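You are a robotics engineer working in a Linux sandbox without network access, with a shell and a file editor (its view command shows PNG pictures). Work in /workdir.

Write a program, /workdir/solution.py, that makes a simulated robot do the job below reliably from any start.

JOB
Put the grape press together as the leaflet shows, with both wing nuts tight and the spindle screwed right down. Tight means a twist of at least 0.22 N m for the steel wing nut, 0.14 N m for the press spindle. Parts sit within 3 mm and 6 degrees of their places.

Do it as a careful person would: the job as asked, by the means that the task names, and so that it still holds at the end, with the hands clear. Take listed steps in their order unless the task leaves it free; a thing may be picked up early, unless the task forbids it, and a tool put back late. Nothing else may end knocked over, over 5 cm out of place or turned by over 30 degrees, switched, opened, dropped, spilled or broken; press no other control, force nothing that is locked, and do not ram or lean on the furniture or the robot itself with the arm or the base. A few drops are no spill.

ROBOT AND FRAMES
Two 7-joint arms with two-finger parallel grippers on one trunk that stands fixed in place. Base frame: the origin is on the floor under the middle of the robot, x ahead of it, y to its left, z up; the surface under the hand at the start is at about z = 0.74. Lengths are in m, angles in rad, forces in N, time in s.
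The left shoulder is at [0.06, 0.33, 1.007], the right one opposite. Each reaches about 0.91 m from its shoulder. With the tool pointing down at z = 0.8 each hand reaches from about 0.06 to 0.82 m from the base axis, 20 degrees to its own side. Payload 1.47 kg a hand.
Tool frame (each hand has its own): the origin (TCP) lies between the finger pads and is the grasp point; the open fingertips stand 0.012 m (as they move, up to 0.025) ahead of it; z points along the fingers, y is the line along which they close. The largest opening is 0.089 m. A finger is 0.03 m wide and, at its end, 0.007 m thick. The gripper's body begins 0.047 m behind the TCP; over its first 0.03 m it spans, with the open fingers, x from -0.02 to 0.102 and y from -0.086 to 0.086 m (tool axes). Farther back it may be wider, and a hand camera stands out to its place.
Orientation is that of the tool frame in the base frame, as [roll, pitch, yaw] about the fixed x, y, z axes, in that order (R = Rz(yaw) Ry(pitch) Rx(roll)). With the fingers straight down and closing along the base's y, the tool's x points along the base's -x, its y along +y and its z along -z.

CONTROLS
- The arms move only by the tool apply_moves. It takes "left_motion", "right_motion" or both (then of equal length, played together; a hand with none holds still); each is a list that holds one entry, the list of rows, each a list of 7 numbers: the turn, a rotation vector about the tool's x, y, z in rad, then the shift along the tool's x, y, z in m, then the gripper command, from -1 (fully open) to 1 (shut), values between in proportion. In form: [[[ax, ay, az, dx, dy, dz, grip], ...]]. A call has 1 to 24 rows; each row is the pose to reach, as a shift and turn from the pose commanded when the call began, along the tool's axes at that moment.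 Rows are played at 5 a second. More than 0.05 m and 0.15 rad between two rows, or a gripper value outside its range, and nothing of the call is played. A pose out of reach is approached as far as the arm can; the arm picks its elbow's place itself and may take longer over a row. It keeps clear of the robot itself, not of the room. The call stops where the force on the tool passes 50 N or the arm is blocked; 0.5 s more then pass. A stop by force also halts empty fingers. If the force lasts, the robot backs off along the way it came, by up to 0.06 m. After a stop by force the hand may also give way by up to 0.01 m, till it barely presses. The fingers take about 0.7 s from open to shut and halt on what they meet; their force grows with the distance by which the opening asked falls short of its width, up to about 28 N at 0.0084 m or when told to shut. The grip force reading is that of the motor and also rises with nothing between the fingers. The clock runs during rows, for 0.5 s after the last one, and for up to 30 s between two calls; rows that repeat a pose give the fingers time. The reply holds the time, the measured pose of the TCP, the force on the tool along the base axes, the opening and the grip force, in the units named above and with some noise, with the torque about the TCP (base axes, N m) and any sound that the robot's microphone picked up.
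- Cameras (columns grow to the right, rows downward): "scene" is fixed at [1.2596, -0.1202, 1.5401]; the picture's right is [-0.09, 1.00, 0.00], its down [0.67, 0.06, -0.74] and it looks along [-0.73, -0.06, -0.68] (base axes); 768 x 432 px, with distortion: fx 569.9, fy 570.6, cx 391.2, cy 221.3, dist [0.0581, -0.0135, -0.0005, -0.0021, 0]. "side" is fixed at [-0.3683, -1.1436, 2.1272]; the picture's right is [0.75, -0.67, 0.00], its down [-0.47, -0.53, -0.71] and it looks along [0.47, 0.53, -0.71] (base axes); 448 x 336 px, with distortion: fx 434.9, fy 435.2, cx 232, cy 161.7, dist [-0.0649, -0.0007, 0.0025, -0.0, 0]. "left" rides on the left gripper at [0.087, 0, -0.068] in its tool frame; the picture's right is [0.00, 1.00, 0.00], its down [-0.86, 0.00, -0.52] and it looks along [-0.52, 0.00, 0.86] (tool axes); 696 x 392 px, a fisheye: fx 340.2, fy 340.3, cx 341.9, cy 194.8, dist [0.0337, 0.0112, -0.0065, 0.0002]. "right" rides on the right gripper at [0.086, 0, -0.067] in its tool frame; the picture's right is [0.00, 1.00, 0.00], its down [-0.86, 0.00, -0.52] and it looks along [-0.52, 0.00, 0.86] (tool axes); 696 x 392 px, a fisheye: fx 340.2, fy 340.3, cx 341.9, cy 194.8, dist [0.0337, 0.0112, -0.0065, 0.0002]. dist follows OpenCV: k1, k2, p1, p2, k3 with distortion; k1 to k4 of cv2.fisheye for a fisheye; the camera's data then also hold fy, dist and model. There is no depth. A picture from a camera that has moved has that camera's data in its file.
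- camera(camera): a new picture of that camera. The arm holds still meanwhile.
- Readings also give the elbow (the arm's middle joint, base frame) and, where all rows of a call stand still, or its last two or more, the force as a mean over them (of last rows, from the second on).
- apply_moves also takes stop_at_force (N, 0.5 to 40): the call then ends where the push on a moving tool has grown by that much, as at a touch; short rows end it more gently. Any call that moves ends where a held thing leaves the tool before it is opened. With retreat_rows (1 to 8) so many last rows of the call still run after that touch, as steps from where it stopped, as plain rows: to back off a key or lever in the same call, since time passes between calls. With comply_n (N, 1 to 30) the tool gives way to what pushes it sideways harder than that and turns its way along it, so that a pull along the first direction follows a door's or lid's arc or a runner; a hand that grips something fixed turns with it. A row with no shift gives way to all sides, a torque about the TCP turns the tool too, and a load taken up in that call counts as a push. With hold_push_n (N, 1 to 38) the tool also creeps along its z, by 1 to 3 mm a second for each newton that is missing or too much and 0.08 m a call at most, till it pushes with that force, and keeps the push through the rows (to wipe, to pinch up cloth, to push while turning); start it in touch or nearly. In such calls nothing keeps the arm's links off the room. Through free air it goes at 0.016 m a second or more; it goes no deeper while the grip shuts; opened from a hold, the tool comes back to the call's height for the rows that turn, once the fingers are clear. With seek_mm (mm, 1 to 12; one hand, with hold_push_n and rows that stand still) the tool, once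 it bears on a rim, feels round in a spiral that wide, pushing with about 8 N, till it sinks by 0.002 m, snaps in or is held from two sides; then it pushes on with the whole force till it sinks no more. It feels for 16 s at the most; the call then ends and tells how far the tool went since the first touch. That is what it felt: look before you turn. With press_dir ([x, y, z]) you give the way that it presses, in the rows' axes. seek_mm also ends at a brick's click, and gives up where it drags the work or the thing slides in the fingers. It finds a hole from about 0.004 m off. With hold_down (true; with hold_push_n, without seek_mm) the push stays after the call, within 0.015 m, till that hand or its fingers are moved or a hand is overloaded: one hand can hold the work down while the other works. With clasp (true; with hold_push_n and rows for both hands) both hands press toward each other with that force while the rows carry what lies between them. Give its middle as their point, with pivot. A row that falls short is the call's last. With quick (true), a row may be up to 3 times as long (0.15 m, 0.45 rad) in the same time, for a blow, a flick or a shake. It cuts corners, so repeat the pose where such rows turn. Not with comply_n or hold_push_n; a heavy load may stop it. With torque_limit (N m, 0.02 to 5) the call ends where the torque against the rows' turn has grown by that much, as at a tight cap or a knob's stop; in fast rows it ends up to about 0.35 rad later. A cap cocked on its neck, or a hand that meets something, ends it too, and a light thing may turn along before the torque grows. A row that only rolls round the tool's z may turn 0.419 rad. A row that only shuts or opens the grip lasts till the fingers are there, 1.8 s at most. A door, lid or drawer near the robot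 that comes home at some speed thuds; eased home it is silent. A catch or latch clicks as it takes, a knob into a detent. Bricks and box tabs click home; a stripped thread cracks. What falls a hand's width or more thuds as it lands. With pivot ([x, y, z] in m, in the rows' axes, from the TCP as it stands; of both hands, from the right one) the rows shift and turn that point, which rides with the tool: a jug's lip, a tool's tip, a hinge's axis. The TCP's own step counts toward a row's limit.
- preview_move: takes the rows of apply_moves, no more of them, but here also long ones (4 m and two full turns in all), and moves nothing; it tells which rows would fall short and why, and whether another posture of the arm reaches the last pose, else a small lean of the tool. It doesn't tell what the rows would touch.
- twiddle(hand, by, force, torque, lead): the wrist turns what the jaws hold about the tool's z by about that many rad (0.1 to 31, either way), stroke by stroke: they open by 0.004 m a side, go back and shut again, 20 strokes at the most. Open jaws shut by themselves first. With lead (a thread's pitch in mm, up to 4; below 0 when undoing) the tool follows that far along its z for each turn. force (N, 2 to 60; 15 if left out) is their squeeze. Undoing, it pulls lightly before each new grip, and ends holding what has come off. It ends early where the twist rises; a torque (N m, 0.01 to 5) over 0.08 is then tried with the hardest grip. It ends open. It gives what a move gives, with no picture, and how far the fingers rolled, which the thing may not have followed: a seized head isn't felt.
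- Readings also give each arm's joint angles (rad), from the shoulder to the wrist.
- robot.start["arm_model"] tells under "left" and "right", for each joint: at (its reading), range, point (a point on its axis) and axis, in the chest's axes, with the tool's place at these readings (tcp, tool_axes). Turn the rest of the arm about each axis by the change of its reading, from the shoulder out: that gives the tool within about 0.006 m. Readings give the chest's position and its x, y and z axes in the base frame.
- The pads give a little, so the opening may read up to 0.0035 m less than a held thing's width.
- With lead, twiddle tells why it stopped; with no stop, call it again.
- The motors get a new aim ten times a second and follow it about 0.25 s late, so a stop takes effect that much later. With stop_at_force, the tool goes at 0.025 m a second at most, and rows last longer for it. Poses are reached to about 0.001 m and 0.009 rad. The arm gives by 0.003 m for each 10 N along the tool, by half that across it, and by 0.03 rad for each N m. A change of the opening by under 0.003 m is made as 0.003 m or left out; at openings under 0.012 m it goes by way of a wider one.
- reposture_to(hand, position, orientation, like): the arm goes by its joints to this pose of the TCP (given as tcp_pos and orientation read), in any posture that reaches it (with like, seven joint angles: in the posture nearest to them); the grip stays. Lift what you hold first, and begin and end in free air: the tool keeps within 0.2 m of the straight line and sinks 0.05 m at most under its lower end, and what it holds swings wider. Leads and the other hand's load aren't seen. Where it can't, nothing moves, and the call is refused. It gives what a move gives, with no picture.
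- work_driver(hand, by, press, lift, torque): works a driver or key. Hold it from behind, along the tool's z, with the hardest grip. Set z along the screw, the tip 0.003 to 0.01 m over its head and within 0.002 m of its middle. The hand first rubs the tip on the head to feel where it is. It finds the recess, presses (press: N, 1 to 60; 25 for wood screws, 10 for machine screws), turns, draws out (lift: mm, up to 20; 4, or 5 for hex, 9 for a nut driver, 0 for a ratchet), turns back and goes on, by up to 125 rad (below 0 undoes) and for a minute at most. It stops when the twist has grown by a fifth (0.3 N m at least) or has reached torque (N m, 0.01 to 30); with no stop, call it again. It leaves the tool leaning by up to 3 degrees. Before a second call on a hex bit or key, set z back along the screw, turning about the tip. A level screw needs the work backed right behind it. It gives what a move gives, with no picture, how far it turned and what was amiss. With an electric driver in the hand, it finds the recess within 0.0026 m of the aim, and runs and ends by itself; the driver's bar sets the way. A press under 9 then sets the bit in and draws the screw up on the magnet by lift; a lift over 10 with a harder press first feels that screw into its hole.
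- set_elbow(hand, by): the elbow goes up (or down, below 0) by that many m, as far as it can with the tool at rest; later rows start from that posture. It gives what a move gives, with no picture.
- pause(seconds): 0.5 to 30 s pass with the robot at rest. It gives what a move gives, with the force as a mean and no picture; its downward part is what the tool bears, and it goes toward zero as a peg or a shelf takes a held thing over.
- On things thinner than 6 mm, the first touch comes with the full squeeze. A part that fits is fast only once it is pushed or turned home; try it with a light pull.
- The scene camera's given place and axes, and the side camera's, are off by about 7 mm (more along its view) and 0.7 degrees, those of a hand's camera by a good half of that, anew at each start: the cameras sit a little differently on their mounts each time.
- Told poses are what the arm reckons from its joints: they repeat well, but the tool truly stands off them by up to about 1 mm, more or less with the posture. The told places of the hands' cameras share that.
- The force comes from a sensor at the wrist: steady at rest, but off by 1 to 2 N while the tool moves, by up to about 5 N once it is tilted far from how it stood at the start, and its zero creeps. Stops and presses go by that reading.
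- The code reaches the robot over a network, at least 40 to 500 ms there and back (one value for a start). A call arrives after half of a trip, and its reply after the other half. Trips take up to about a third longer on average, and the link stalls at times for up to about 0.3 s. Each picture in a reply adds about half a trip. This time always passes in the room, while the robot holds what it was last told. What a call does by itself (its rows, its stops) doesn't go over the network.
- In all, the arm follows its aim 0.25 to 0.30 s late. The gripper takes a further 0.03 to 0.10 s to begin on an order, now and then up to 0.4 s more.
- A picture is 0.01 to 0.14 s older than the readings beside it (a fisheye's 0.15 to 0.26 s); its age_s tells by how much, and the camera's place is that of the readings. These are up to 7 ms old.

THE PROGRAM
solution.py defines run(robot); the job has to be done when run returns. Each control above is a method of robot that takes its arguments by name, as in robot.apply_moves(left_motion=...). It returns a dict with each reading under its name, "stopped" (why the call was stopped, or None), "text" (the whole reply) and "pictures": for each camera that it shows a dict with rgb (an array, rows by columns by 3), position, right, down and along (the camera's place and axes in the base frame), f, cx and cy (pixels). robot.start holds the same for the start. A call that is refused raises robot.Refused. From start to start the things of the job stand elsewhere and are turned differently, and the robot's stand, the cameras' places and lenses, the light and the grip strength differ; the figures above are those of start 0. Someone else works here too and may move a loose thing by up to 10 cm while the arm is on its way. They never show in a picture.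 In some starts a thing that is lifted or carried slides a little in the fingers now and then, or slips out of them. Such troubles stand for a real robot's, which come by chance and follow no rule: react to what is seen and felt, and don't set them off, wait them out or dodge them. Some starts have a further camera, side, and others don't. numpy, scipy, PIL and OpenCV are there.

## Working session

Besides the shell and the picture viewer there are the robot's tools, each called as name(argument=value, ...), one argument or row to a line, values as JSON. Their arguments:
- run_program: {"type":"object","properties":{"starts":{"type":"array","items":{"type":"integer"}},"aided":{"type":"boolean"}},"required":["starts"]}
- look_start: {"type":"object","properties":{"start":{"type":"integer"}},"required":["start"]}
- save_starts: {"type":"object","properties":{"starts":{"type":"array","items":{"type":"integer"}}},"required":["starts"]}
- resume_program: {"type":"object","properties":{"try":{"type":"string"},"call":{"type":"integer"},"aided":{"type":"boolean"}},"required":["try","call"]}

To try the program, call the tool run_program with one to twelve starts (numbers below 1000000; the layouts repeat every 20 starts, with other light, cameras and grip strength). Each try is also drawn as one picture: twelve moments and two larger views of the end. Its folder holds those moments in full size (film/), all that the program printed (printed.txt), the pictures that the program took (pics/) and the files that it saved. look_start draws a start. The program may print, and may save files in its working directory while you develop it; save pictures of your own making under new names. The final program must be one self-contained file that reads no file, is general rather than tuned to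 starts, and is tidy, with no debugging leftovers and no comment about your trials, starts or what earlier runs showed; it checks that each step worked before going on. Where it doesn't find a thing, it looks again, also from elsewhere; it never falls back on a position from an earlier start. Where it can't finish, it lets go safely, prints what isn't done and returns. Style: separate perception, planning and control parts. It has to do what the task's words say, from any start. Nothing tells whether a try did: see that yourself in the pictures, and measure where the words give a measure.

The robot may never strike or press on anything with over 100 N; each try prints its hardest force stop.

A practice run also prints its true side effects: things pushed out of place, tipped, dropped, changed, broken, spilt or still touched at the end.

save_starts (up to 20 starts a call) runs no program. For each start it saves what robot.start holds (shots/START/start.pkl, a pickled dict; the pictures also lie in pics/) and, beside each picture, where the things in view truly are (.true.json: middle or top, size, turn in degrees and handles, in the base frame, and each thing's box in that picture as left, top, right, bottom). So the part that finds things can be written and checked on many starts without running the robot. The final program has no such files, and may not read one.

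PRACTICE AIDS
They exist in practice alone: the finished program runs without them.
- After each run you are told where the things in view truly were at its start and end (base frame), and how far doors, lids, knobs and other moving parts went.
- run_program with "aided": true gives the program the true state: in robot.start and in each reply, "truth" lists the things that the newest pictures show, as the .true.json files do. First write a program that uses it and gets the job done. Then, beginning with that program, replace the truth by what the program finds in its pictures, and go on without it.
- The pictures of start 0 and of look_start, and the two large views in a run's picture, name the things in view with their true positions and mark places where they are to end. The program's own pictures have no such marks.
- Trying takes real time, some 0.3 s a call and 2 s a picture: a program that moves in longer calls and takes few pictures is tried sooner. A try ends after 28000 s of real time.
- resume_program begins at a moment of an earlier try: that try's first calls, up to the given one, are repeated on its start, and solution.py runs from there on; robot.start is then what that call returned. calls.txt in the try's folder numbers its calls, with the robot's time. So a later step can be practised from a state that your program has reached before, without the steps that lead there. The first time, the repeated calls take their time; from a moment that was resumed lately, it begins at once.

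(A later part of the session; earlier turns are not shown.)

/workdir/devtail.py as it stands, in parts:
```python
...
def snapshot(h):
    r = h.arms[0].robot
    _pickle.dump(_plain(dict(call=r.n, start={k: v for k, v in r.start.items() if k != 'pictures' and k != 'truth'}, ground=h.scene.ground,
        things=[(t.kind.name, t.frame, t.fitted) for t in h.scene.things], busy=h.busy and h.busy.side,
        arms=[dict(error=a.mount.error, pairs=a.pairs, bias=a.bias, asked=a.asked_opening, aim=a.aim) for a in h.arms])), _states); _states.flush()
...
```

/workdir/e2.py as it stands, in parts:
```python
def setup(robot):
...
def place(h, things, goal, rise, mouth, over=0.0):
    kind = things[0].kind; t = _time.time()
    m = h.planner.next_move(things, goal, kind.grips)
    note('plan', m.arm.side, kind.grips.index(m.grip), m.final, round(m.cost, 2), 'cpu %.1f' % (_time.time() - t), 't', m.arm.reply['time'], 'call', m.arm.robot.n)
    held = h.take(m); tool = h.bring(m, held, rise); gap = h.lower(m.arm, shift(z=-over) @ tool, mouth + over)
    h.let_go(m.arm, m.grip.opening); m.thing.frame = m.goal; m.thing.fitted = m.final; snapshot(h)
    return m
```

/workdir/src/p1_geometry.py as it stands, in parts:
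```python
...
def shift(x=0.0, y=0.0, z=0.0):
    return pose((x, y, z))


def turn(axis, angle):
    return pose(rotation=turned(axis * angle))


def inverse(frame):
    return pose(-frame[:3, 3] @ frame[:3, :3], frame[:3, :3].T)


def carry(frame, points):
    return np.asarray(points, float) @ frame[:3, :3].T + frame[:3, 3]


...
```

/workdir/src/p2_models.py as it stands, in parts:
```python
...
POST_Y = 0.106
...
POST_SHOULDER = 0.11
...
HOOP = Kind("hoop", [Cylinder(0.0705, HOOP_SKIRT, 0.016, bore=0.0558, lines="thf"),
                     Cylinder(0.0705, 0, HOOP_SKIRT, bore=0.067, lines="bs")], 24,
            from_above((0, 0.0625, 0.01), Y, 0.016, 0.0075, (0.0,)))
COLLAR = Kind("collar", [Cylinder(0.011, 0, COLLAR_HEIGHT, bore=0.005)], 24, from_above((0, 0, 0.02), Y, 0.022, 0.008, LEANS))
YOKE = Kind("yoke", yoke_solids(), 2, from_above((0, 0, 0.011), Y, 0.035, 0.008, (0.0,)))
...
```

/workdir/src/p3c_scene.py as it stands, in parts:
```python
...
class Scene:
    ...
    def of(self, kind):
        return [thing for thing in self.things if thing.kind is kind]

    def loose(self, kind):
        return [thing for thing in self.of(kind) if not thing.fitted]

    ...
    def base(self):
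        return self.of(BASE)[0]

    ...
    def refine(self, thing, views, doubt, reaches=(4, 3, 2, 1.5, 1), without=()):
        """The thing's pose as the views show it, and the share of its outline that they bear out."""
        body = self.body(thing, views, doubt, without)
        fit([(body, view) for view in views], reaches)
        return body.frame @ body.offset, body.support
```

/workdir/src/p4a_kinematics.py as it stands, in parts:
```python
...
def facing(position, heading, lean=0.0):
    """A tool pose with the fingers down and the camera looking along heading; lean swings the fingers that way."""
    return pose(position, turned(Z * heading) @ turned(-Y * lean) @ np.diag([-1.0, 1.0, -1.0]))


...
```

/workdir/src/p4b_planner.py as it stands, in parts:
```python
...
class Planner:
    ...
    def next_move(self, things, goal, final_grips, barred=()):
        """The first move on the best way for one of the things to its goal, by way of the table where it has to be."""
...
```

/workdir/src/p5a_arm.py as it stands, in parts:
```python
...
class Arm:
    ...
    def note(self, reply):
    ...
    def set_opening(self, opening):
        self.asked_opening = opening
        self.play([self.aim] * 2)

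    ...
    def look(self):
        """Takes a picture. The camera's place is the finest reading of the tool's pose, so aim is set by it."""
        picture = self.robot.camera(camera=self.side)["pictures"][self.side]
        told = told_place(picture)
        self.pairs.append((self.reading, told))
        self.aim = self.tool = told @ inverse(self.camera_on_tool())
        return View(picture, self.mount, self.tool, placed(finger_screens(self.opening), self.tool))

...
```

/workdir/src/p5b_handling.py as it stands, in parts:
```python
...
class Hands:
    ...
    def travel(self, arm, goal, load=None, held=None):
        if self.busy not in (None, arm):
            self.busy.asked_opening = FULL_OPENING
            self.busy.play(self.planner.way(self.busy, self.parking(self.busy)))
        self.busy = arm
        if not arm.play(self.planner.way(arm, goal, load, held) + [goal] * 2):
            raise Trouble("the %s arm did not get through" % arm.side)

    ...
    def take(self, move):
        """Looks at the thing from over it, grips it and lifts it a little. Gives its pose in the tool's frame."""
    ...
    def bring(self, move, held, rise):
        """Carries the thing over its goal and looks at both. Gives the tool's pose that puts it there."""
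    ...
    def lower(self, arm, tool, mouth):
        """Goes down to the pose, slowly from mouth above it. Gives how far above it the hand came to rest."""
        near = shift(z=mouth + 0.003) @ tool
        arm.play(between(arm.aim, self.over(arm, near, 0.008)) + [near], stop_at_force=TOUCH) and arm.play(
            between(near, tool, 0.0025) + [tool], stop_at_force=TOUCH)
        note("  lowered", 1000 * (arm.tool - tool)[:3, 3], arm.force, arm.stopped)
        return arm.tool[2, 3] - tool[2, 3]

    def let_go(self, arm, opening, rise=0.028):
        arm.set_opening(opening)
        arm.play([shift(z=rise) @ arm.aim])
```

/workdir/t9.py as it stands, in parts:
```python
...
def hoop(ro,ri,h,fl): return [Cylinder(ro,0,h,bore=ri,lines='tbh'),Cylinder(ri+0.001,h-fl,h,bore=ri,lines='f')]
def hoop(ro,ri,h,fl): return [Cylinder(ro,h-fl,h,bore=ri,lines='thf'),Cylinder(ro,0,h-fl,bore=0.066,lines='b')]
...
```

```bash
cd /workdir; cat src/p4b_planner.py src/p5a_arm.py src/p5b_handling.py
```

```text
# ======================================================================================================================
# Planning: grips, places to put things down, and ways that keep clear
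# ======================================================================================================================

HOVER = 0.05                # how far the hand stands over a grip before it goes down
CRUISE = 0.2                # the height over the table at which things are carried
REGRIP_COST = 4.0
CORNERS = np.array(list(itertools.product((0, 1), repeat=3)))


def lowest(frame, boxes):
    """The height over the table of the lowest corner of boxes that are given in a frame."""
    return float(carry(frame, boxes[:, CORNERS, np.arange(3)])[..., 2].min()) - TABLE


class Obstacles:
    """The surfaces of things, as points."""

    def __init__(self, things):
        points = np.concatenate([carry(thing.frame, thing.kind.skin) for thing in things])
        self.points = points[np.argsort(points[:, 2])]

    def above(self, height):
        return self.points[np.searchsorted(self.points[:, 2], height):]

    def room(self, frame, boxes, enough):
        """The least distance, up to enough, from boxes that are given in a frame."""
        points = carry(inverse(frame), self.above(TABLE + lowest(frame, boxes) - enough))
        points = points[np.all((points > boxes[:, 0].min(0) - enough) & (points < boxes[:, 1].max(0) + enough), 1)]
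        for low, high in boxes:
            outside = np.maximum(low - points, points - high)
            outside = outside[outside.max(1) < enough]
            if len(outside):
                enough = min(enough, float(np.min(np.linalg.norm(np.maximum(outside, 0), axis=1) + np.minimum(outside.max(1), 0))))
        return enough

    def forearm_room(self, joint_points):
        balls = np.linspace(joint_points[5], joint_points[3], 5)
        points = self.above(balls[:, 2].min() - 0.1)
        return float(np.linalg.norm(points[:, None] - balls, axis=2).min(initial=1.0)) - 0.065


class Move:
    """An arm takes a thing by a grip and puts it at goal. turn tells which of the thing's like sides the grip is on."""

    def __init__(self, thing, arm, grip, turn, goal, final, cost):
        self.thing, self.arm, self.grip, self.turn, self.goal, self.final, self.cost = thing, arm, grip, turn, goal, final, cost


class Planner:
    """Chooses arms, grips and ways."""

    def __init__(self, arms, scene):
        self.arms, self.scene = arms, scene

    def obstacles(self, without=None):
        return Obstacles([thing for thing in self.scene.things if thing is not without])

    @staticmethod
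    def posture_cost(kinematics, tool, obstacles):
        """How awkward the pose is for the arm: infinite where it is out of reach."""
        joints = kinematics.solve(tool)
        if joints is None or abs(joints[6]) > 2.55 or abs(joints[4]) > 2.0 or joints[5] < 0.2 or joints[3] > 2.85:
            return math.inf
        if obstacles.forearm_room(kinematics.forward(joints)[1]) < 0.01:
            return math.inf
        return 0.08 * joints[6] ** 2 + 2 * max(abs(joints[6]) - 2.0, 0) + 0.3 * joints[4] ** 2 + 2 * max(0.5 - joints[5], 0)

    def cost(self, arm, tool, grip, obstacles):
        """What it costs to have the hand at a grip: infinite where it cannot come down there."""
        slack = min(arm.kinematics.slack(shift(z=rise) @ tool) for rise in (0, 0.03))
        if slack < 0.004 or tool[2, 2] > -0.5:
            return math.inf
        boxes = hand_boxes(grip.opening, fingertip(grip.width))
        if lowest(tool, boxes) < 0.0005 or lowest(tool, boxes[8:]) < 0.008:
            return math.inf
        fingers = obstacles.room(tool, boxes[[0, 1, 4, 5]], 0.008)
        if fingers < 0.0005:
            return math.inf
        hand = obstacles.room(tool, boxes[[2, 3, 6, 7, *range(8, len(boxes))]], 0.02)
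        if hand < 0.002:
            return math.inf
        return (self.posture_cost(arm.kinematics, tool, obstacles) + 2 * max(1 - slack / 0.03, 0) ** 2
                + 2 * (1 - fingers / 0.008) ** 2 + 2 * (1 - hand / 0.02) ** 2)

    def options(self, kind, frame, obstacles, holds, setting_down=False):
        """For each (arm, grip) that can be at a thing in this pose: the least cost, and the thing's turn for it."""
        found = {}
        for arm, grip in holds:
            cant = grip.cant if setting_down and frame[2, 2] > 0.9 else np.eye(4)
            cost, index = min((self.cost(arm, frame @ like @ cant @ grip.tool, grip, obstacles), index)
                              for index, like in enumerate(kind.turns))
            if cost < math.inf:
                found[arm, grip] = cost, kind.turns[index]
        return found

    def free_spots(self, kind, obstacles, count=8):
        """Places on the table with room around them, apart from one another."""
        grid = np.array([(x, y) for x in np.arange(0.25, 0.8, 0.02) for y in np.arange(-0.7, 0.6, 0.02)
                         if cv2.pointPolygonTest(self.scene.ground, (x, y), True) > 0.015])
        room = cKDTree(obstacles.points[:, :2]).query(grid)[0] - kind.radius
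        far = np.min([np.linalg.norm(grid - arm.kinematics.shoulder[:2], axis=1) for arm in self.arms], 0)
        merit = np.where(room > 0.015, np.minimum(room, 0.07) - 0.15 * np.abs(far - 0.5), -np.inf)
        spots = []
        while len(spots) < count and merit.max() > -np.inf:
            spots.append(grid[merit.argmax()])
            merit[np.linalg.norm(grid - spots[-1], axis=1) < 0.09] = -np.inf
        return spots

    def rests(self, kind, obstacles):
        """Poses in which a thing may be put down between two grips."""
        frames = []
        for (x, y), rest in itertools.product(self.free_spots(kind, obstacles), kind.rests):
            span = 2 * math.pi / (len(kind.turns) if rest[2, 2] > 0.9 else 1)
            middle = carry(rest, kind.middle)
            frames += [shift(x, y, TABLE) @ turn(Z, yaw) @ shift(-middle[0], -middle[1]) @ rest
                       for yaw in np.arange(0, span - 1e-6, math.pi / 4)]
        return frames

    def next_move(self, things, goal, final_grips, barred=()):
        """The first move on the best way for one of the things to its goal, by way of the table where it has to be."""
        kind = things[0].kind
        holds = [(arm, grip) for arm in self.arms for grip in kind.grips]
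        obstacles = self.obstacles(things[0] if len(things) == 1 else None)
        onward = {hold: (cost, goal @ like, True) for hold, (cost, like)
                  in self.options(kind, goal, obstacles, [hold for hold in holds if hold[1] in final_grips]).items()}
        takes = [(thing, self.options(kind, thing.frame, self.obstacles(thing), holds)) for thing in things]

        def best():
            moves = [Move(thing, *hold, like, *onward[hold][1:], cost + hold[1].cost + onward[hold][0])
                     for thing, options in takes for hold, (cost, like) in options.items()
                     if hold in onward and (thing, *hold) not in barred]
            return min(moves, key=lambda move: move.cost, default=None)

        if onward and (best() is None or best().cost > 2 * REGRIP_COST):
            stations = [(frame, self.options(kind, frame, obstacles, holds), self.options(kind, frame, obstacles, holds, True))
                        for frame in self.rests(kind, obstacles)]
            for frame, take, put in stations * 3:
                rest = REGRIP_COST + min((cost + hold[1].cost + onward[hold][0] for hold, (cost, _) in take.items()
                                          if hold in onward), default=math.inf)
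                for hold, (cost, like) in put.items():
                    if cost + rest < onward.get(hold, (math.inf,))[0]:
                        onward[hold] = cost + rest, frame @ like, False
        return best()

    @staticmethod
    def within_reach(kinematics, tool, bend=0.0):
        """The pose, drawn toward the shoulder as far as the arm needs."""
        way = turned(Z * bend) @ unit((kinematics.shoulder - tool[:3, 3]) * (1, 1, 0))
        for distance in np.arange(0, 0.4, 0.003):
            if kinematics.slack(pose(way * distance) @ tool) > 0.005:
                break
        return pose(way * distance) @ tool

    def way(self, arm, goal, load=None, held=None):
        """Poses that take the hand, and the load that it holds at held, up, across and down to goal."""
        obstacles, kinematics = self.obstacles(load), arm.kinematics
        parts = [(np.eye(4), hand_boxes(max(arm.opening, arm.asked_opening), fingertip(0.02)))]
        if load:
            parts.append((held, load.kind.bounds[None]))

        def room(tool):
            return min(obstacles.room(tool @ offset, boxes, 0.025) for offset, boxes in parts)

        def raised(tool, height, bend):
            rise = height - min(lowest(tool @ offset, boxes) for offset, boxes in parts)
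            return self.within_reach(kinematics, shift(z=max(rise, 0)) @ tool, bend)

        start, best = arm.aim, None
        wanted = min(room(start), room(goal)) - 0.002
        for bend, height in itertools.product((0, 0.7, -0.7), (CRUISE, 0.15, 0.12, 0.28)):
            first, second = raised(start, height, bend), raised(goal, height, bend)
            corners = [start, first, *kinematics.swing(first, second), goal]
            across = min(map(room, corners[1:-1]))
            ends = min(room(tool) for pair in ((start, first), (second, goal)) for tool in between(*pair, 0.012))
            merit = min(across - 0.02, ends - wanted, min(map(kinematics.slack, corners[1:-1])))
            if best is None or merit > best[0]:
                best = merit, between(start, first) + corners[1:-1] + [second] + between(second, goal)
            if merit >= 0:
                break
        return best[1]


# ======================================================================================================================
# Control: moving an arm
# ======================================================================================================================

class Trouble(Exception):
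    """A step did not go as planned."""


class Arm:
    """One arm with its hand and camera. aim is the commanded pose of the tool, tool the measured one."""

    def __init__(self, robot, side):
        start = robot.start
        self.robot, self.side = robot, side
        self.kinematics = Kinematics(start["arm_model"][side], pose(start["chest position"], np.array(start["chest axes"]).T))
        self.mount = Mount()
        self.asked_opening = FULL_OPENING
        self.bias, self.pairs = np.zeros(3), []
        self.note(start)
        self.aim = self.tool

    def note(self, reply):
        side = self.side
        self.reading = pose(reply[side + "_tcp_pos"], Rotation.from_euler("xyz", reply[side + "_orientation"]).as_matrix())
        self.tool = pose(self.bias) @ self.reading
        self.joints = np.array(reply[side + "_joint angles"], float)
        self.opening = float(reply[side + "_width"])
        self.force = np.array(reply.get(side + "_mean force", reply[side + "_wrist_force"]), float)
        self.torque = np.array(reply[side + "_ft_torque"], float)
        self.stopped = reply["stopped"]
        self.short = any(key.startswith(side + " hand out of reach") for key in reply)
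        self.reply = reply

    def play(self, poses, **options):
        """Runs the tool through the poses. Tells whether it got to the end."""
        poses, grip = list(poses), np.clip(1 - 2 * self.asked_opening / FULL_OPENING, -1, 1)
        while poses:
            rows, back = [], inverse(self.aim)
            for step in (back @ entry for entry in poses[:24]):
                rotation = rotation_vector(step)
                if rows and np.linalg.norm(rotation) > 2.9:
                    break
                rows.append([float(value) for value in (*rotation, *step[:3, 3], grip)])
            self.note(self.robot.apply_moves(**{self.side + "_motion": [rows]}, **options))
            if self.stopped or self.short:
                self.aim = self.tool
                return False
            self.aim, poses = poses[len(rows) - 1], poses[len(rows):]
        return True

    def set_opening(self, opening):
        self.asked_opening = opening
        self.play([self.aim] * 2)

    def reposture(self, goal):
        """Goes to the pose by the joints, into the posture with the elbow up."""
        joints = self.kinematics.solve(goal)
        self.note(self.robot.reposture_to(hand=self.side, position=[float(value) for value in goal[:3, 3]], like=joints.tolist(),
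                                          orientation=Rotation.from_matrix(goal[:3, :3]).as_euler("xyz").tolist()))
        self.aim = self.tool

    def look(self):
        """Takes a picture. The camera's place is the finest reading of the tool's pose, so aim is set by it."""
        picture = self.robot.camera(camera=self.side)["pictures"][self.side]
        told = told_place(picture)
        self.pairs.append((self.reading, told))
        self.aim = self.tool = told @ inverse(self.camera_on_tool())
        return View(picture, self.mount, self.tool, placed(finger_screens(self.opening), self.tool))

    def camera_on_tool(self):
        """The camera's told place in the tool's frame, set apart from the steady bias of the tool's readings."""
        slopes = np.concatenate([np.c_[tool[:3, :3], np.eye(3)] for tool, _ in self.pairs] + [np.eye(6)[3:] * 0.5])
        offsets = np.concatenate([(camera - tool)[:3, 3] for tool, camera in self.pairs] + [np.zeros(3)])
        place, self.bias = np.linalg.lstsq(slopes, offsets, rcond=None)[0].reshape(2, 3)
        return pose(place, Rotation.from_matrix([tool[:3, :3].T @ camera[:3, :3] for tool, camera in self.pairs]).mean().as_matrix())


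# ======================================================================================================================
# Control: taking, carrying and setting down
# ======================================================================================================================

TOUCH = 5.0                 # the force at which a guarded move stops
ON_TABLE = (0.004, 0.004, 0.0003, 0, 0, 0.08)
IN_FINGERS = (0.0003, 0.00002, 0.0003, 0.001, 0.004, 0.001)


def note(*words):
    pass


class Hands:
    """Both arms at work on the things of the scene."""

    def __init__(self, arms, scene):
        self.arms, self.scene = arms, scene
        self.planner = Planner(arms, scene)
        self.busy = None

    @staticmethod
    def parking(arm):
        return facing((0.4, math.copysign(0.55, arm.kinematics.shoulder[1]), 1.08), math.pi)

    def travel(self, arm, goal, load=None, held=None):
        if self.busy not in (None, arm):
            self.busy.asked_opening = FULL_OPENING
            self.busy.play(self.planner.way(self.busy, self.parking(self.busy)))
        self.busy = arm
        if not arm.play(self.planner.way(arm, goal, load, held) + [goal] * 2):
            raise Trouble("the %s arm did not get through" % arm.side)

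    def over(self, arm, tool, rise):
        return self.planner.within_reach(arm.kinematics, shift(z=rise) @ tool)

    def take(self, move):
        """Looks at the thing from over it, grips it and lifts it a little. Gives its pose in the tool's frame."""
        arm, thing, grip = move.arm, move.thing, move.grip
        arm.asked_opening = grip.opening
        self.travel(arm, self.over(arm, thing.frame @ move.turn @ grip.tool, HOVER))
        frame, support = self.scene.refine(thing, [arm.look()], ON_TABLE)
        note("take", thing.kind.name, arm.side, "moved", 1000 * (frame - thing.frame)[:3, 3], "support %.2f" % support)
        thing.frame = frame
        tool = thing.frame @ move.turn @ grip.tool
        arm.play(between(arm.aim, shift(z=0.028) @ tool))
        if not arm.play(between(arm.aim, tool, 0.005) + [tool], stop_at_force=TOUCH):
            raise Trouble("the fingers met something over the " + thing.kind.name)
        arm.set_opening(0.0)
        note("  width %.4f" % arm.opening, "force", arm.force)
        if not -0.004 < arm.opening - grip.width < 0.002:
            raise Trouble("the fingers missed the " + thing.kind.name)
        arm.play([shift(z=0.028) @ tool] * 2)
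        note("  lifted %.4f" % arm.opening, "force", arm.force, arm.torque)
        return inverse(grip.tool)

    def check_hold(self, arm, view, kind, held):
        """The pose of the held thing in the tool's frame, as the view shows it."""
        body = Body(placed(kind.solids, held), np.eye(4), IN_FINGERS, in_hand=True, step=0.001)
        fit([(body, view)], (6, 4, 3, 2, 1.5))
        note("  in hand", 1000 * body.frame[:3, 3], rotation_vector(body.frame), "support %.2f" % body.support, body.count)
        return body.frame @ held

    def bring(self, move, held, rise):
        """Carries the thing over its goal and looks at both. Gives the tool's pose that puts it there."""
        arm, thing, base = move.arm, move.thing, self.scene.base
        goal = move.goal if move.final or move.goal[2, 2] < 0.9 else move.goal @ move.grip.cant
        self.travel(arm, self.over(arm, goal @ inverse(held), rise), thing, held)
        view = arm.look()
        held = self.check_hold(arm, view, thing.kind, held)
        thing.frame = arm.tool @ held
        if move.final:
            frame, support = self.scene.refine(base, [view], (0.002, 0.002, 0.0003, 0, 0, 0.005), (3, 2, 1.5, 1))
            note("  base moved", 1000 * (frame - base.frame)[:3, 3], "support %.2f" % support)
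            goal = frame @ inverse(base.frame) @ goal
        return goal @ inverse(held)

    def lower(self, arm, tool, mouth):
        """Goes down to the pose, slowly from mouth above it. Gives how far above it the hand came to rest."""
        near = shift(z=mouth + 0.003) @ tool
        arm.play(between(arm.aim, self.over(arm, near, 0.008)) + [near], stop_at_force=TOUCH) and arm.play(
            between(near, tool, 0.0025) + [tool], stop_at_force=TOUCH)
        note("  lowered", 1000 * (arm.tool - tool)[:3, 3], arm.force, arm.stopped)
        return arm.tool[2, 3] - tool[2, 3]

    def let_go(self, arm, opening, rise=0.028):
        arm.set_opening(opening)
        arm.play([shift(z=rise) @ arm.aim])
```

```bash
cd /workdir; for f in build.py devtail.py s0.py e1.py e2.py e3.py e4.py e5.py fake.py last.sh dev.py; do echo "#### $f"; cat $f; done; ls runs
```

```text
#### build.py
"""build.py: final; build.py [run:call] files...: dev build"""
import glob,sys,pickle
s=''.join(open(f).read() for f in sorted(glob.glob('src/p*.py')))
args=sys.argv[1:]
if args:
    s+=open('devtail.py').read()
    if ':' in args[0]:
        run,call=args.pop(0).split(':'); f=open(glob.glob(f'runs/{run}*/states.pkl')[0],'rb'); st=[]
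        while True:
            try: st.append(pickle.load(f))
            except EOFError: break
        print('states at',[x['call'] for x in st]); x=st[-1] if call=='' else [x for x in st if x['call']==int(call)][-1]
        print('resume at call',x['call']); s+='STATE = %r\n'%x
    s+='\n'+''.join(open(f).read() for f in args)
open('solution.py','w').write(s); print(len(s.splitlines()),'lines')
#### devtail.py


# ---- dev only ----
import pickle as _pickle, time as _time, base64 as _b64, zlib as _zlib
np.set_printoptions(precision=3, suppress=True, linewidth=160)
STATE = None
_log = open('notes.txt', 'w')
def note(*w): print(*w, file=_log); _log.flush()
class Logged:
    def __init__(s, robot):
        s.r = robot; s.Refused = robot.Refused; s.start = dict(robot.start); s.f = open('log.pkl', 'wb'); s.n = 0; s.t0 = _time.time()
        if STATE:
            s.n = STATE['call']
            for k, v in STATE['start'].items(): s.start.setdefault(k, v)
        s.dump('start', {}, s.start)
    def dump(s, name, kw, rep):
        rep = dict(rep)
        rep['pictures'] = {c: {k: v for k, v in p.items() if k != 'rgb'} for c, p in rep.get('pictures', {}).items()}
        rep['real'] = _time.time() - s.t0; rep['call'] = s.n
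        _pickle.dump((name, kw, rep), s.f); s.f.flush()
    def __getattr__(s, name):
        def call(**kw):
            s.n += 1
            try: rep = getattr(s.r, name)(**kw)
            except s.Refused as e:
                s.dump(name, kw, {'refused': str(e)}); note('REFUSED', name, e); raise
            s.dump(name, kw, rep)
            odd = {k: v for k, v in rep.items() if k not in s.start and not any(w in k for w in ('joints allow', 'mean force', 'stops so far', 'taken', 'truth', 'every row', 'stopped in'))}
            if odd or rep.get('stopped'): note('  [%d] %s %s %s' % (s.n, name, (rep.get('stopped') or '')[:70], odd or ''))
            return rep
        return call
_KINDS = {k.name: k for k in list(globals().values()) if isinstance(k, Kind)}
_states = open('states.pkl', 'wb')
def _plain(x):
    if isinstance(x, np.ndarray): return ('nd', x.tolist())
    if isinstance(x, (list, tuple)): return [_plain(v) for v in x]
    if isinstance(x, dict): return {k: _plain(v) for k, v in x.items()}
    return x
def _unplain(x):
    if isinstance(x, tuple): return np.array(x[1])
    if isinstance(x, list): return [_unplain(v) for v in x]
    if isinstance(x, dict): return {k: _unplain(v) for k, v in x.items()}
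    return x
def snapshot(h):
    r = h.arms[0].robot
    _pickle.dump(_plain(dict(call=r.n, start={k: v for k, v in r.start.items() if k != 'pictures' and k != 'truth'}, ground=h.scene.ground,
        things=[(t.kind.name, t.frame, t.fitted) for t in h.scene.things], busy=h.busy and h.busy.side,
        arms=[dict(error=a.mount.error, pairs=a.pairs, bias=a.bias, asked=a.asked_opening, aim=a.aim) for a in h.arms])), _states); _states.flush()
def restore(h):
    S = _unplain(STATE); h.scene.things = []; h.scene.ground = S['ground'].astype(np.float32)
    for n, f, done in S['things']: t = Thing(_KINDS[n], f); t.fitted = done; h.scene.things.append(t)
    for a, d in zip(h.arms, S['arms']):
        a.mount.error, a.pairs, a.bias, a.asked_opening, a.aim = d['error'], d['pairs'], d['bias'], d['asked'], d['aim']; a.tool = pose(a.bias) @ a.reading
        if a.side == S['busy']: h.busy = a
#### s0.py
def scene0():
    sc = Scene(); at = lambda x, y, yaw=0, z=0: shift(x, y, TABLE + z) @ turn(Z, yaw)
    add = lambda k, f: sc.things.append(Thing(k, f))
    add(BASE, at(0.5753, -0.2003, 0))
    for f in (at(0.5132, -0.4363, math.radians(-103)), at(0.4187, 0.063, math.radians(-86))):
        add(RACK, f)
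        for x in (-0.048, 0, 0.048):
            for y in (-0.03, 0.03): add(STAVE, f @ shift(x, y, 0.014))
    add(PLATE, at(0.593, 0.241)); add(HOOP, at(0.618, 0.059)); add(YOKE, at(0.391, -0.185, math.radians(-91)))
    add(COLLAR, at(0.767, -0.475)); add(COLLAR, at(0.571, -0.611)); add(STAND, at(0.725, -0.585, -0.17))
    add(NUT, at(0.6289, -0.4446, 2.392) @ lying(0.0077)); add(NUT, at(0.7007, -0.3818, -3.077) @ lying(0.0077))
    F = np.array([[.9994,.0098,.0332,.6861],[.0344,-.3891,-.9206,-.5602],[.0039,.9212,-.3892,.7852],[0,0,0,1]]); F[:3,:3] = Rotation.from_matrix(F[:3,:3]).as_matrix()
    add(SPINDLE, F); add(LEAFLET, at(0.777, -0.1725, -0.186))
    sc.note_ground(); return sc
CAL = [[-0.0010108668365818622, 0.0042985769930354535, -0.0038604108387268275, 0.0014512358647596757, 0.011340526652997644, -0.007513822779815655], [-0.0006190875927117269, 0.002885751050508444, -0.010660633184910404, 0.0011549089406312763, -0.0066472130358814765, -0.0017910775950012881]]
#### e1.py
def run(robot):
    robot = Logged(robot)
    np.set_printoptions(precision=3, suppress=True, linewidth=160)
    arms = {s: Arm(robot, s) for s in ('left', 'right')}
    def go(a, g):
        ok = a.play(a.swing(g) + [g]); print(a.side, ok, a.tool[:3,3], a.joints, a.kinematics.solve(g), a.reply['time'])
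    for s, a in arms.items():
        m = 1 if s == 'left' else -1
        g = facing((0.42, m*0.5, 1.06), m*math.pi/2)
        a.reposture(g); print(a.tool[:3,3], a.joints, a.reply['time'])
    for s, a in arms.items():
        m = 1 if s == 'left' else -1
        ys = (0.42, 0.26, 0.1) if s == 'left' else (0.6, 0.42, 0.24)
        for y in ys: go(a, facing((0.55, m*y, 1.0), m*math.pi/2, -0.2)); a.look()
        go(a, facing((0.6, m*ys[2], 1.0), math.pi, 0.0)); a.look()
        for y in ys[::-1]: go(a, facing((0.55, m*(y-0.02), 1.0), -m*math.pi/2, -0.1)); a.look()
        go(a, facing((0.55, m*ys[1], 1.0), -m*0.7, 0.0)); a.look()
        go(a, facing((0.42, m*0.5, 1.06), -m*math.pi/2))
    print('real', _time.time() - robot.t0)
#### e2.py
def setup(robot):
    robot = Logged(robot)
    arms = [Arm(robot, s) for s in ('left', 'right')]
    h = Hands(arms, scene0())
    if STATE: restore(h); return h
    for a, e in zip(arms, CAL): a.mount.error = np.array(e)
    for a in arms:
        a.reposture(h.parking(a)); a.look()
        for hd in (1.3, -1.3): h.travel(a, facing(h.parking(a)[:3, 3], hd)); a.look()
    return h
def place(h, things, goal, rise, mouth, over=0.0):
    kind = things[0].kind; t = _time.time()
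    m = h.planner.next_move(things, goal, kind.grips)
    note('plan', m.arm.side, kind.grips.index(m.grip), m.final, round(m.cost, 2), 'cpu %.1f' % (_time.time() - t), 't', m.arm.reply['time'], 'call', m.arm.robot.n)
    held = h.take(m); tool = h.bring(m, held, rise); gap = h.lower(m.arm, shift(z=-over) @ tool, mouth + over)
    h.let_go(m.arm, m.grip.opening); m.thing.frame = m.goal; m.thing.fitted = m.final; snapshot(h)
    return m
#### e3.py
def run(robot):
    h = setup(robot); sc = h.scene; B = sc.base.frame
    place(h, sc.loose(PLATE), B @ shift(z=BASE_FLOOR), 0.04, 0.019, 0.001)
    for k in (0, 11, 1, 10, 2, 9, 3, 8, 4, 7, 5, 6):
        place(h, sc.loose(STAVE), B @ turn(Z, math.radians(15 + 30 * k)) @ shift(POCKET_RADIUS, 0, BASE_FLOOR) @ turn(Z, math.pi / 2), 0.1, 0.019, 0.001)
#### e4.py
def run(robot):
    h = setup(robot); sc = h.scene; B = sc.base.frame; L, R = h.arms
    m = place(h, sc.loose(HOOP), B @ shift(z=0.113), 0.03, 0.006, 0.0); m.thing.frame = B @ shift(z=0.102)
    h.travel(m.arm, shift(z=0.04) @ m.arm.aim); f, s = sc.refine(m.thing, [m.arm.look()], (.001, .001, .003, .03, .03, 0)); note('hoop', (inverse(B) @ f)[:3], s)
    for sd in (1, -1): place(h, sc.loose(COLLAR), B @ shift(0, sd * POST_Y, POST_SHOULDER), 0.078, 0.0625, 0.001)
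    place(h, sc.loose(YOKE), B @ shift(z=0.14) @ turn(Z, math.pi / 2), 0.048, 0.0325, 0.001)
    a = h.busy
    for hd in (math.pi, math.pi / 2):
        h.travel(a, facing(carry(B, (0, 0, 0.25)), hd)); a.look()
    snapshot(h)
#### e5.py
def run(robot):
    h = setup(robot); sc = h.scene; L, R = h.arms; hoop = sc.of(HOOP)[0]; a = R
    for hd, bite, lift in ((3.66, 0.0135, 0.003), (3.66, 0.0135, 0.028), (3.66, 0.010, 0.028), (3.14, 0.0135, 0.028), (2.6, 0.0135, 0.028), (4.2, 0.0135, 0.028), (3.4, 0.0135, 0.028), (3.4, 0.007, 0.028)):
        g = Grip((0, 0.0625, 0.016), Y, -Z, 0.016, bite); a.asked_opening = g.opening
        T = lambda: pose(hoop.frame[:3, 3] * (1, 1, 0) + Z * TABLE) @ turn(Z, hd) @ g.tool
        h.travel(a, shift(z=0.06) @ T()); hoop.frame, s = sc.refine(hoop, [a.look()], (0.01, 0.01, 0, 0, 0, 0), (12, 8, 4, 3, 2, 1.5))
        t = T(); a.play(between(a.aim, shift(z=0.02) @ t)); a.play(between(a.aim, t, 0.005) + [t], stop_at_force=5); a.set_opening(0)
        note(hd, bite, lift, hoop.frame[:3, 3], 's %.2f' % s, 'z', 1000 * (a.tool - t)[:3, 3], 'w', a.opening, a.force, a.torque)
        ok = a.play(between(t, shift(z=0.028) @ t, lift) + [shift(z=0.028) @ t] * 2); note('   up', ok, a.opening, a.force, a.torque)
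        if ok:
            up = a.aim; ok = a.play([shift(z=0.03) @ up, up] * 3 + [up] * 10); note('   shaken', ok, a.opening, a.force, a.torque)
        if ok:
            h.check_hold(a, a.look(), HOOP, inverse(g.tool)); a.play(between(a.aim, t, 0.005), stop_at_force=5)
        a.set_opening(g.opening); a.play([shift(z=0.03) @ a.aim])
#### fake.py
"""a kinematic stand-in for the robot, to catch slips in the code"""
import pickle, numpy as np, copy
from scipy.spatial.transform import Rotation
class Fake:
    class Refused(Exception): pass
    def __init__(s, n=0, widths=None):
        s.start = pickle.load(open(f'/workdir/shots/{n}/start.pkl','rb')); s.st = {k: v for k, v in s.start.items()}; s.st['stopped'] = None; s.start['stopped'] = None; s.w = {}
    def rep(s): r = dict(s.st); r['pictures'] = {}; return r
    def apply_moves(s, **kw):
        for h in ('left', 'right'):
            if h + '_motion' in kw:
                rows = np.array(kw[h + '_motion'][0]); assert len(rows) <= 24
                R = Rotation.from_rotvec(np.r_[np.zeros((1, 3)), rows[:, :3]])
                assert np.linalg.norm(np.diff(np.r_[np.zeros((1, 3)), rows[:, 3:6]], axis=0), axis=1).max() <= 0.05
                assert (R[:-1].inv() * R[1:]).magnitude().max() <= 0.42
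                R0 = Rotation.from_euler('xyz', s.st[h + '_orientation'])
                s.st[h + '_tcp_pos'] = (s.st[h + '_tcp_pos'] + R0.apply(rows[-1, 3:6])).tolist(); s.st[h + '_orientation'] = (R0 * R[-1]).as_euler('xyz').tolist()
                w = (1 - rows[-1, 6]) / 2 * 0.0888
                if w > 0.001: s.w[h] = w
                s.st[h + '_width'] = w if w > 0.001 else s.w[h] - 0.01; s.st['time'] += 0.2 * len(rows) + 0.5
        return s.rep()
    def reposture_to(s, hand, position, orientation, like): s.st[hand + '_tcp_pos'] = position; s.st[hand + '_orientation'] = orientation; return s.rep()
    def camera(s, camera):
        p = dict(s.start['pictures'][camera]); p['rgb'] = p['rgb'] * 0 + 100; R = Rotation.from_euler('xyz', s.st[camera + '_orientation'])
        p['position'] = s.st[camera + '_tcp_pos'] + R.apply([0.087, 0, -0.068])
        for k, v in (('right', (0, 1, 0)), ('down', (-.856, 0, -.5165)), ('along', (-.5165, 0, .856))): p[k] = R.apply(v)
        return {'pictures': {camera: p}}
    def __getattr__(s, n): return lambda **kw: s.rep()
if __name__ == '__main__':
    import os, sys; sys.path.insert(0, '/workdir'); import solution; os.chdir('/tmp'); solution.run(Fake(int(sys.argv[1]) if len(sys.argv) > 1 else 0))
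#### last.sh
#!/bin/bash
# last.sh: notes of the newest run; picture indices as arguments make v/a.png
cd /workdir; date; R=$(ls -d runs/* | tail -1); cat $R/notes.txt | cut -c1-${W:-150}
python3 - "$R" "$@" <<'PY'
from dev import *
f=sorted(glob.glob(sys.argv[1]+'/pics/*.png'),key=lambda p:int(os.path.basename(p).split('_')[0])); print(len(f),'pictures')
ix=[int(a) for a in sys.argv[2:] if -len(f)<=int(a)<len(f)]
if ix: sheet([br(picture(f[i])['rgb']) for i in ix],2)
PY
#### dev.py
"""dev helpers: loads the src parts into this namespace"""
import glob, json, pickle, os, sys, time
from PIL import Image, ImageDraw
for _f in sorted(glob.glob('/workdir/src/p*.py')):
    exec(compile(open(_f).read(), _f, 'exec'))
np.set_printoptions(precision=4, suppress=True, linewidth=160)
def br(a,g=0.7): return (255*(np.asarray(a)/255.)**g).astype(np.uint8)
def sheet(ims,cols,path='v/a.png'):
    ims=[Image.fromarray(i) if isinstance(i,np.ndarray) else i for i in ims]
    w=max(i.width for i in ims);h=max(i.height for i in ims)
    W=Image.new('RGB',(w*cols,h*((len(ims)+cols-1)//cols)))
    for k,i in enumerate(ims): W.paste(i,((k%cols)*w,(k//cols)*h))
    W.save(path)
def picture(path):
    path=path.replace('.png','').replace('.json','')
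    d=json.load(open(path+'.json')); d['rgb']=np.array(Image.open(path+'.png').convert('RGB')); return d
def draw(view,bodies,k=3,size=None,g=0.7,pad=12,dots=True):
    uv=[view.project(carry(b.seen_frame(view),b.outline(view)[0])) for b in bodies]
    allp=np.concatenate(uv)
    if len(allp)==0: allp=np.array([[0,0],[695,391]])
    lo=(allp.min(0)-pad).astype(int); hi=(allp.max(0)+pad).astype(int)
    if size:
        c=(lo+hi)/2; h=int(max(hi-lo)/2); lo=(c-h).astype(int); hi=lo+2*h; k=size/(2*h)
    im=Image.fromarray(br(view.rgb,g)).crop((*lo,*hi)); im=im.resize((int(round(im.width*k)),int(round(im.height*k))),Image.BICUBIC); d=ImageDraw.Draw(im)
    if dots:
      for i,p in enumerate(uv):
        for u,v in (p-lo+0.5)*k: d.rectangle((u-0.5,v-0.5,u+0.5,v+0.5),fill=[(0,255,0),(0,255,255),(255,255,0),(255,0,255)][i%4])
    return im
def energy(solids,frames_views,step=0.0015):
    "sum of edge contrast on the model's outline"
    tot=0;n=0
    for frame,v in frames_views:
        b=Body(solids,frame,np.ones(6),step=step); P,T=b.outline(v)
        if not len(P): continue
        P=carry(frame,P);T=T@frame[:3,:3].T
        a=v.project(P); nn=unit(v.project(P+1e-4*T)-a)[:,::-1]*(1,-1)
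        ch=(v.read(v.tone,(a+nn*0.7)[None])-v.read(v.tone,(a-nn*0.7)[None]))[0]
        m=ch.mean(-1); c=np.sqrt(m**2+3*np.sum((ch-m[:,None])**2,-1))
        tot+=np.sum(c/(c+0.3)); n+=len(c)
    return tot/max(n,1)
def tune(make,dims,frames_views,span=0.002,rounds=2,keys=None):
    "coordinate search of dimensions"
    dims=dict(dims)
    for r in range(rounds):
        for k in keys or dims:
            xs=dims[k]+np.linspace(-span,span,9)/(1+2*r)
            e=np.array([energy(make(**{**dims,k:x}),frames_views) for x in xs]); i=int(e.argmax())
            x=xs[i]
            if 0<i<8: x+=(xs[1]-xs[0])*0.5*(e[i-1]-e[i+1])/(e[i-1]-2*e[i]+e[i+1])
            dims[k]=round(float(x),5)
    return dims
def readlog(run):
    out=[]; f=open(f'{run}/log.pkl','rb')
    while True:
        try: out.append(pickle.load(f))
        except EOFError: break
    files=sorted(glob.glob(f'{run}/pics/*.png'),key=lambda p:int(os.path.basename(p).split('_')[0]))
    by={}
    for p in files: by.setdefault(p.split('_')[-1][:-4],[]).append(p)
    for name,kw,rep in out:
        for c,p in rep.get('pictures',{}).items(): p['file']=by[c].pop(0) if by.get(c) else None
    return out
def logviews(run,mounts=None,sel=None):
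    "list of (call index, side, View)"
    mounts=mounts or {'left':Mount(),'right':Mount()}; out=[]; last=None
    for i,(name,kw,rep) in enumerate(readlog(run)):
        if 'left_tcp_pos' in rep: last=rep
        for c,p in rep.get('pictures',{}).items():
            if c in mounts and (sel is None or i in sel):
                p=dict(p); p['rgb']=np.array(Image.open(p['file']).convert('RGB'))
                tool=pose(last[c+'_tcp_pos'],Rotation.from_euler('xyz',last[c+'_orientation']).as_matrix())
                v=View(p,mounts[c],tool,placed(finger_screens(last[c+'_width']),tool)); v.opening=last[c+'_width']; v.call=i; v.side=c; out.append(v)
    return out
def logviews(run,mounts=None,sel=None,cam=None):
    "Views of a run; view.tool from the camera's place"
    mounts=mounts or {'left':Mount(),'right':Mount()}; out=[]; last=None
    L=readlog(run)
    files=sorted(glob.glob(f'{run}/pics/*.png'),key=lambda p:int(os.path.basename(p).split('_')[0]))
    for c in ('left','right'):
        ps=[r['pictures'][c] for n,k,r in L if c in r.get('pictures',{})]; fs=[f for f in files if f.endswith(c+'.png')]
        for p,f in zip(ps[::-1],fs[::-1]): p['file']=f
    for i,(name,kw,rep) in enumerate(L):
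        if 'left_tcp_pos' in rep: last=rep
        for c,p in rep.get('pictures',{}).items():
            call=rep.get('call',i)
            if c in mounts and (sel is None or call in sel) and p.get('file'):
                p=dict(p); p['rgb']=np.array(Image.open(p['file']).convert('RGB'))
                tool=pose(last[c+'_tcp_pos'],Rotation.from_euler('xyz',last[c+'_orientation']).as_matrix())
                v=View(p,mounts[c],tool,[]); v.reading=tool
                if cam: v.tool=v.told@inverse(cam[c])
                v.screens=placed(finger_screens(last[c+'_width']),v.tool); v.opening=last[c+'_width']; v.call=call; v.side=c; out.append(v)
    return out
def states(run):
    f=open(f'{run}/states.pkl','rb'); st=[]
    def un(x):
        if isinstance(x,tuple): return np.array(x[1])
        if isinstance(x,list): return [un(v) for v in x]
        if isinstance(x,dict): return {k:un(v) for k,v in x.items()}
        return x
    while True:
        try: st.append(un(pickle.load(f)))
        except EOFError: return st
KINDS={k.name:k for k in list(globals().values()) if isinstance(k,Kind)}
def loadrun(run,sel=None,state=-1):
    "scene and views, calibrated as in the run's state"
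    S=states(run)[state]; M={};cam={}
    for h,d in zip(('left','right'),S['arms']):
        M[h]=Mount(); M[h].error=d['error']; a=object.__new__(Arm); a.pairs=d['pairs']; cam[h]=a.camera_on_tool()
    sc=Scene(); sc.ground=S['ground'].astype(np.float32)
    for n,f,done in S['things']: t=Thing(KINDS[n],f); t.fitted=done; sc.things.append(t)
    return sc,logviews(run,M,sel,cam)
002_start3
003_start0
004_start0
005_start0
006_start0
007_start1
007_start8
008_start0
009_start0
010_start0
011_start0
012_start0
013_start0
013_start20
```

View /workdir/start0/pics/000_scene.png

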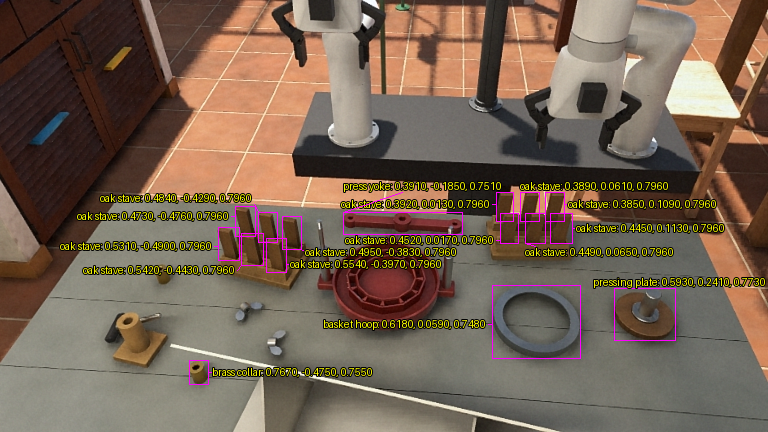

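```bash
cd /workdir; cat > e4.py <<'E'
def run(robot):
    h = setup(robot); sc = h.scene; B = sc.base.frame; L, R = h.arms; hoop = sc.of(HOOP)[0]
    for attempt in range(4):
        m = h.planner.next_move([hoop], B @ shift(z=0.113), HOOP.grips)
        held = h.take(m); a = m.arm
        if a.opening > 0.01: break
        note('dropped'); a.set_opening(m.grip.opening); h.travel(a, shift(z=0.04) @ a.aim)
        hoop.frame, s = sc.refine(hoop, [a.look()], (0.01, 0.01, 0, 0, 0, 0), (12, 8, 4, 3, 2, 1.5))
    tool = h.bring(m, held, 0.03); h.lower(a, tool, 0.006); h.let_go(a, m.grip.opening); hoop.frame = B @ shift(z=0.102); hoop.fitted = True
    h.travel(m.arm, shift(z=0.04) @ m.arm.aim); f, s = sc.refine(m.thing, [m.arm.look()], (.001, .001, .003, .03, .03, 0)); note('hoop', (inverse(B) @ f)[:3], s)
    snapshot(h)
    for sd in (1, -1): place(h, sc.loose(COLLAR), B @ shift(0, sd * POST_Y, POST_SHOULDER), 0.078, 0.0625, 0.001)
    place(h, sc.loose(YOKE), B @ shift(z=0.14) @ turn(Z, math.pi / 2), 0.048, 0.0325, 0.001)
    a = h.busy
    for hd in (math.pi, math.pi / 2):
        h.travel(a, facing(carry(B, (0, 0, 0.25)), hd)); a.look()
    snapshot(h)
E
python3 build.py 009: s0.py e2.py e4.py
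```

```text
states at [28, 42, 55, 68, 81, 93, 105, 119, 131, 143, 156, 169, 183]
resume at call 183
1126 lines
```

resume_program(
  try="009_start0",
  call=183,
)

```text
start 0: the program ran to its end; ended at 527 s after 55 calls; force stops 0; side effects: none; picture: runs/014_start0/film.png
truly, at the start (base frame, m): oak stave middle [0.385, 0.109, 0.796], turned -86.0 degrees; oak stave middle [0.389, 0.061, 0.796], turned -86.0 degrees; oak stave middle [0.392, 0.013, 0.796], turned -86.0 degrees; oak stave middle [0.445, 0.113, 0.796], turned -86.0 degrees; oak stave middle [0.449, 0.065, 0.796], turned -86.0 degrees; oak stave middle [0.452, 0.017, 0.796], turned -86.0 degrees; oak stave middle [0.495, -0.383, 0.796], turned -103.0 degrees; oak stave middle [0.484, -0.429, 0.796], turned -103.0 degrees; oak stave middle [0.473, -0.476, 0.796], turned -103.0 degrees; oak stave middle [0.554, -0.397, 0.796], turned -103.0 degrees; oak stave middle [0.542, -0.443, 0.796], turned -103.0 degrees; oak stave middle [0.531, -0.49, 0.796], turned -103.0 degrees; pressing plate middle [0.593, 0.241, 0.773], turned 109.0 degrees; basket hoop middle [0.618, 0.059, 0.748], turned -89.0 degrees; press yoke middle [0.391, -0.185, 0.751], turned -91.0 degrees; brass collar middle [0.767, -0.475, 0.755], turned -53.0 degrees
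truly, at the end (base frame, m): oak stave middle [0.631, -0.185, 0.812], turned 105.0 degrees; oak stave middle [0.631, -0.215, 0.812], turned -105.0 degrees; oak stave middle [0.616, -0.241, 0.812], turned -135.0 degrees; oak stave middle [0.616, -0.159, 0.812], turned 135.0 degrees; oak stave middle [0.59, -0.144, 0.812], turned 165.0 degrees; oak stave middle [0.59, -0.256, 0.812], turned -165.0 degrees; oak stave middle [0.534, -0.159, 0.812], turned -135.0 degrees; oak stave middle [0.534, -0.241, 0.812], turned -45.0 degrees; oak stave middle [0.56, -0.256, 0.812], turned -15.0 degrees; oak stave middle [0.519, -0.215, 0.812], turned 105.0 degrees; oak stave middle [0.519, -0.185, 0.812], turned 76.0 degrees; oak stave middle [0.56, -0.144, 0.812], turned 15.0 degrees; pressing plate middle [0.575, -0.2, 0.803], turned 110.0 degrees; basket hoop middle [0.575, -0.2, 0.849], turned -74.0 degrees; press yoke middle [0.574, -0.2, 0.891], turned -90.0 degrees; brass collar middle [0.575, -0.306, 0.865], turned -19.0 degrees
```

```bash
cd /workdir; ./last.sh -9 -8 -2 -1
```

```text
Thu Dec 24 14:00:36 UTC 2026
take hoop right moved [ 0.482 -0.939  1.306] support 0.89
  width 0.0159 force [0.2  0.14 0.13]
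  lifted 0.0159 force [ 0.2  0.2 -2.9] [-0.18 -0.07  0.01]
  in hand [0.201 0.004 0.201] [-0.   -0.01  0.  ] support 0.39 899
  base moved [ 0.137 -0.278  0.004] support 0.85
  lowered [0.499 0.419 0.46 ] [ 0.3  0.1 -3.1] None
hoop [[ 1.     0.     0.002  0.   ]
 [ 0.     1.    -0.002 -0.001]
 [-0.002  0.002  1.     0.102]] 0.9019230769230769
plan right 0 True 0.32 cpu 0.7 t 440.3 call 197
take collar right moved [-0.823 -0.536 -0.16 ] support 0.77
  width 0.0219 force [ 0.29  0.32 -0.02]
  lifted 0.0219 force [ 0.2  0.1 -1.2] [-0.02  0.03  0.01]
  in hand [0.131 0.012 0.156] [-0.    -0.002 -0.   ] support 0.97 120
  base moved [ 0.232 -0.26  -0.174] support 0.83
  [207] apply_moves stopped in row 5 (right hand): the force on the tool changed by as muc 
  lowered [ 0.758 -0.291 60.625] [ 0.1 -0.1 -2. ] stopped in row 5 (right hand): the force on the tool changed by as much as was asked; the commanded 
plan right 1 True 0.73 cpu 0.3 t 464.1 call 209
take collar right moved [ 0.167 -0.349 -0.168] support 0.88
  width 0.0219 force [ 0.13 -0.24  0.18]
  lifted 0.0219 force [ 0.2 -0.4 -0.8] [0.04 0.01 0.01]
  in hand [-0.46   0.007  0.095] [-0.    -0.005 -0.   ] support 0.92 120
  base moved [ 0.045 -0.495  0.243] support 0.83
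  lowered [0.51  0.372 1.418] [-0.3 -0.2  2.4] None
plan right 0 True 0.4 cpu 0.0 t 492.5 call 222
take yoke right moved [ 0.835 -0.006  0.411] support 0.81
  width 0.0340 force [-0.42 -0.06 -0.04]
  lifted 0.0340 force [ 0.1 -0.1 -5.8] [-0.01  0.01  0.  ]
  in hand [-0.281  0.017 -0.706] [-0.    -0.009  0.002] support 0.83 430
  base moved [-0.038 -0.287 -0.089] support 0.81
  lowered [ 0.191 -0.285  2.235] [ 1.2 -1.1 -0.6] None
11 pictures
```

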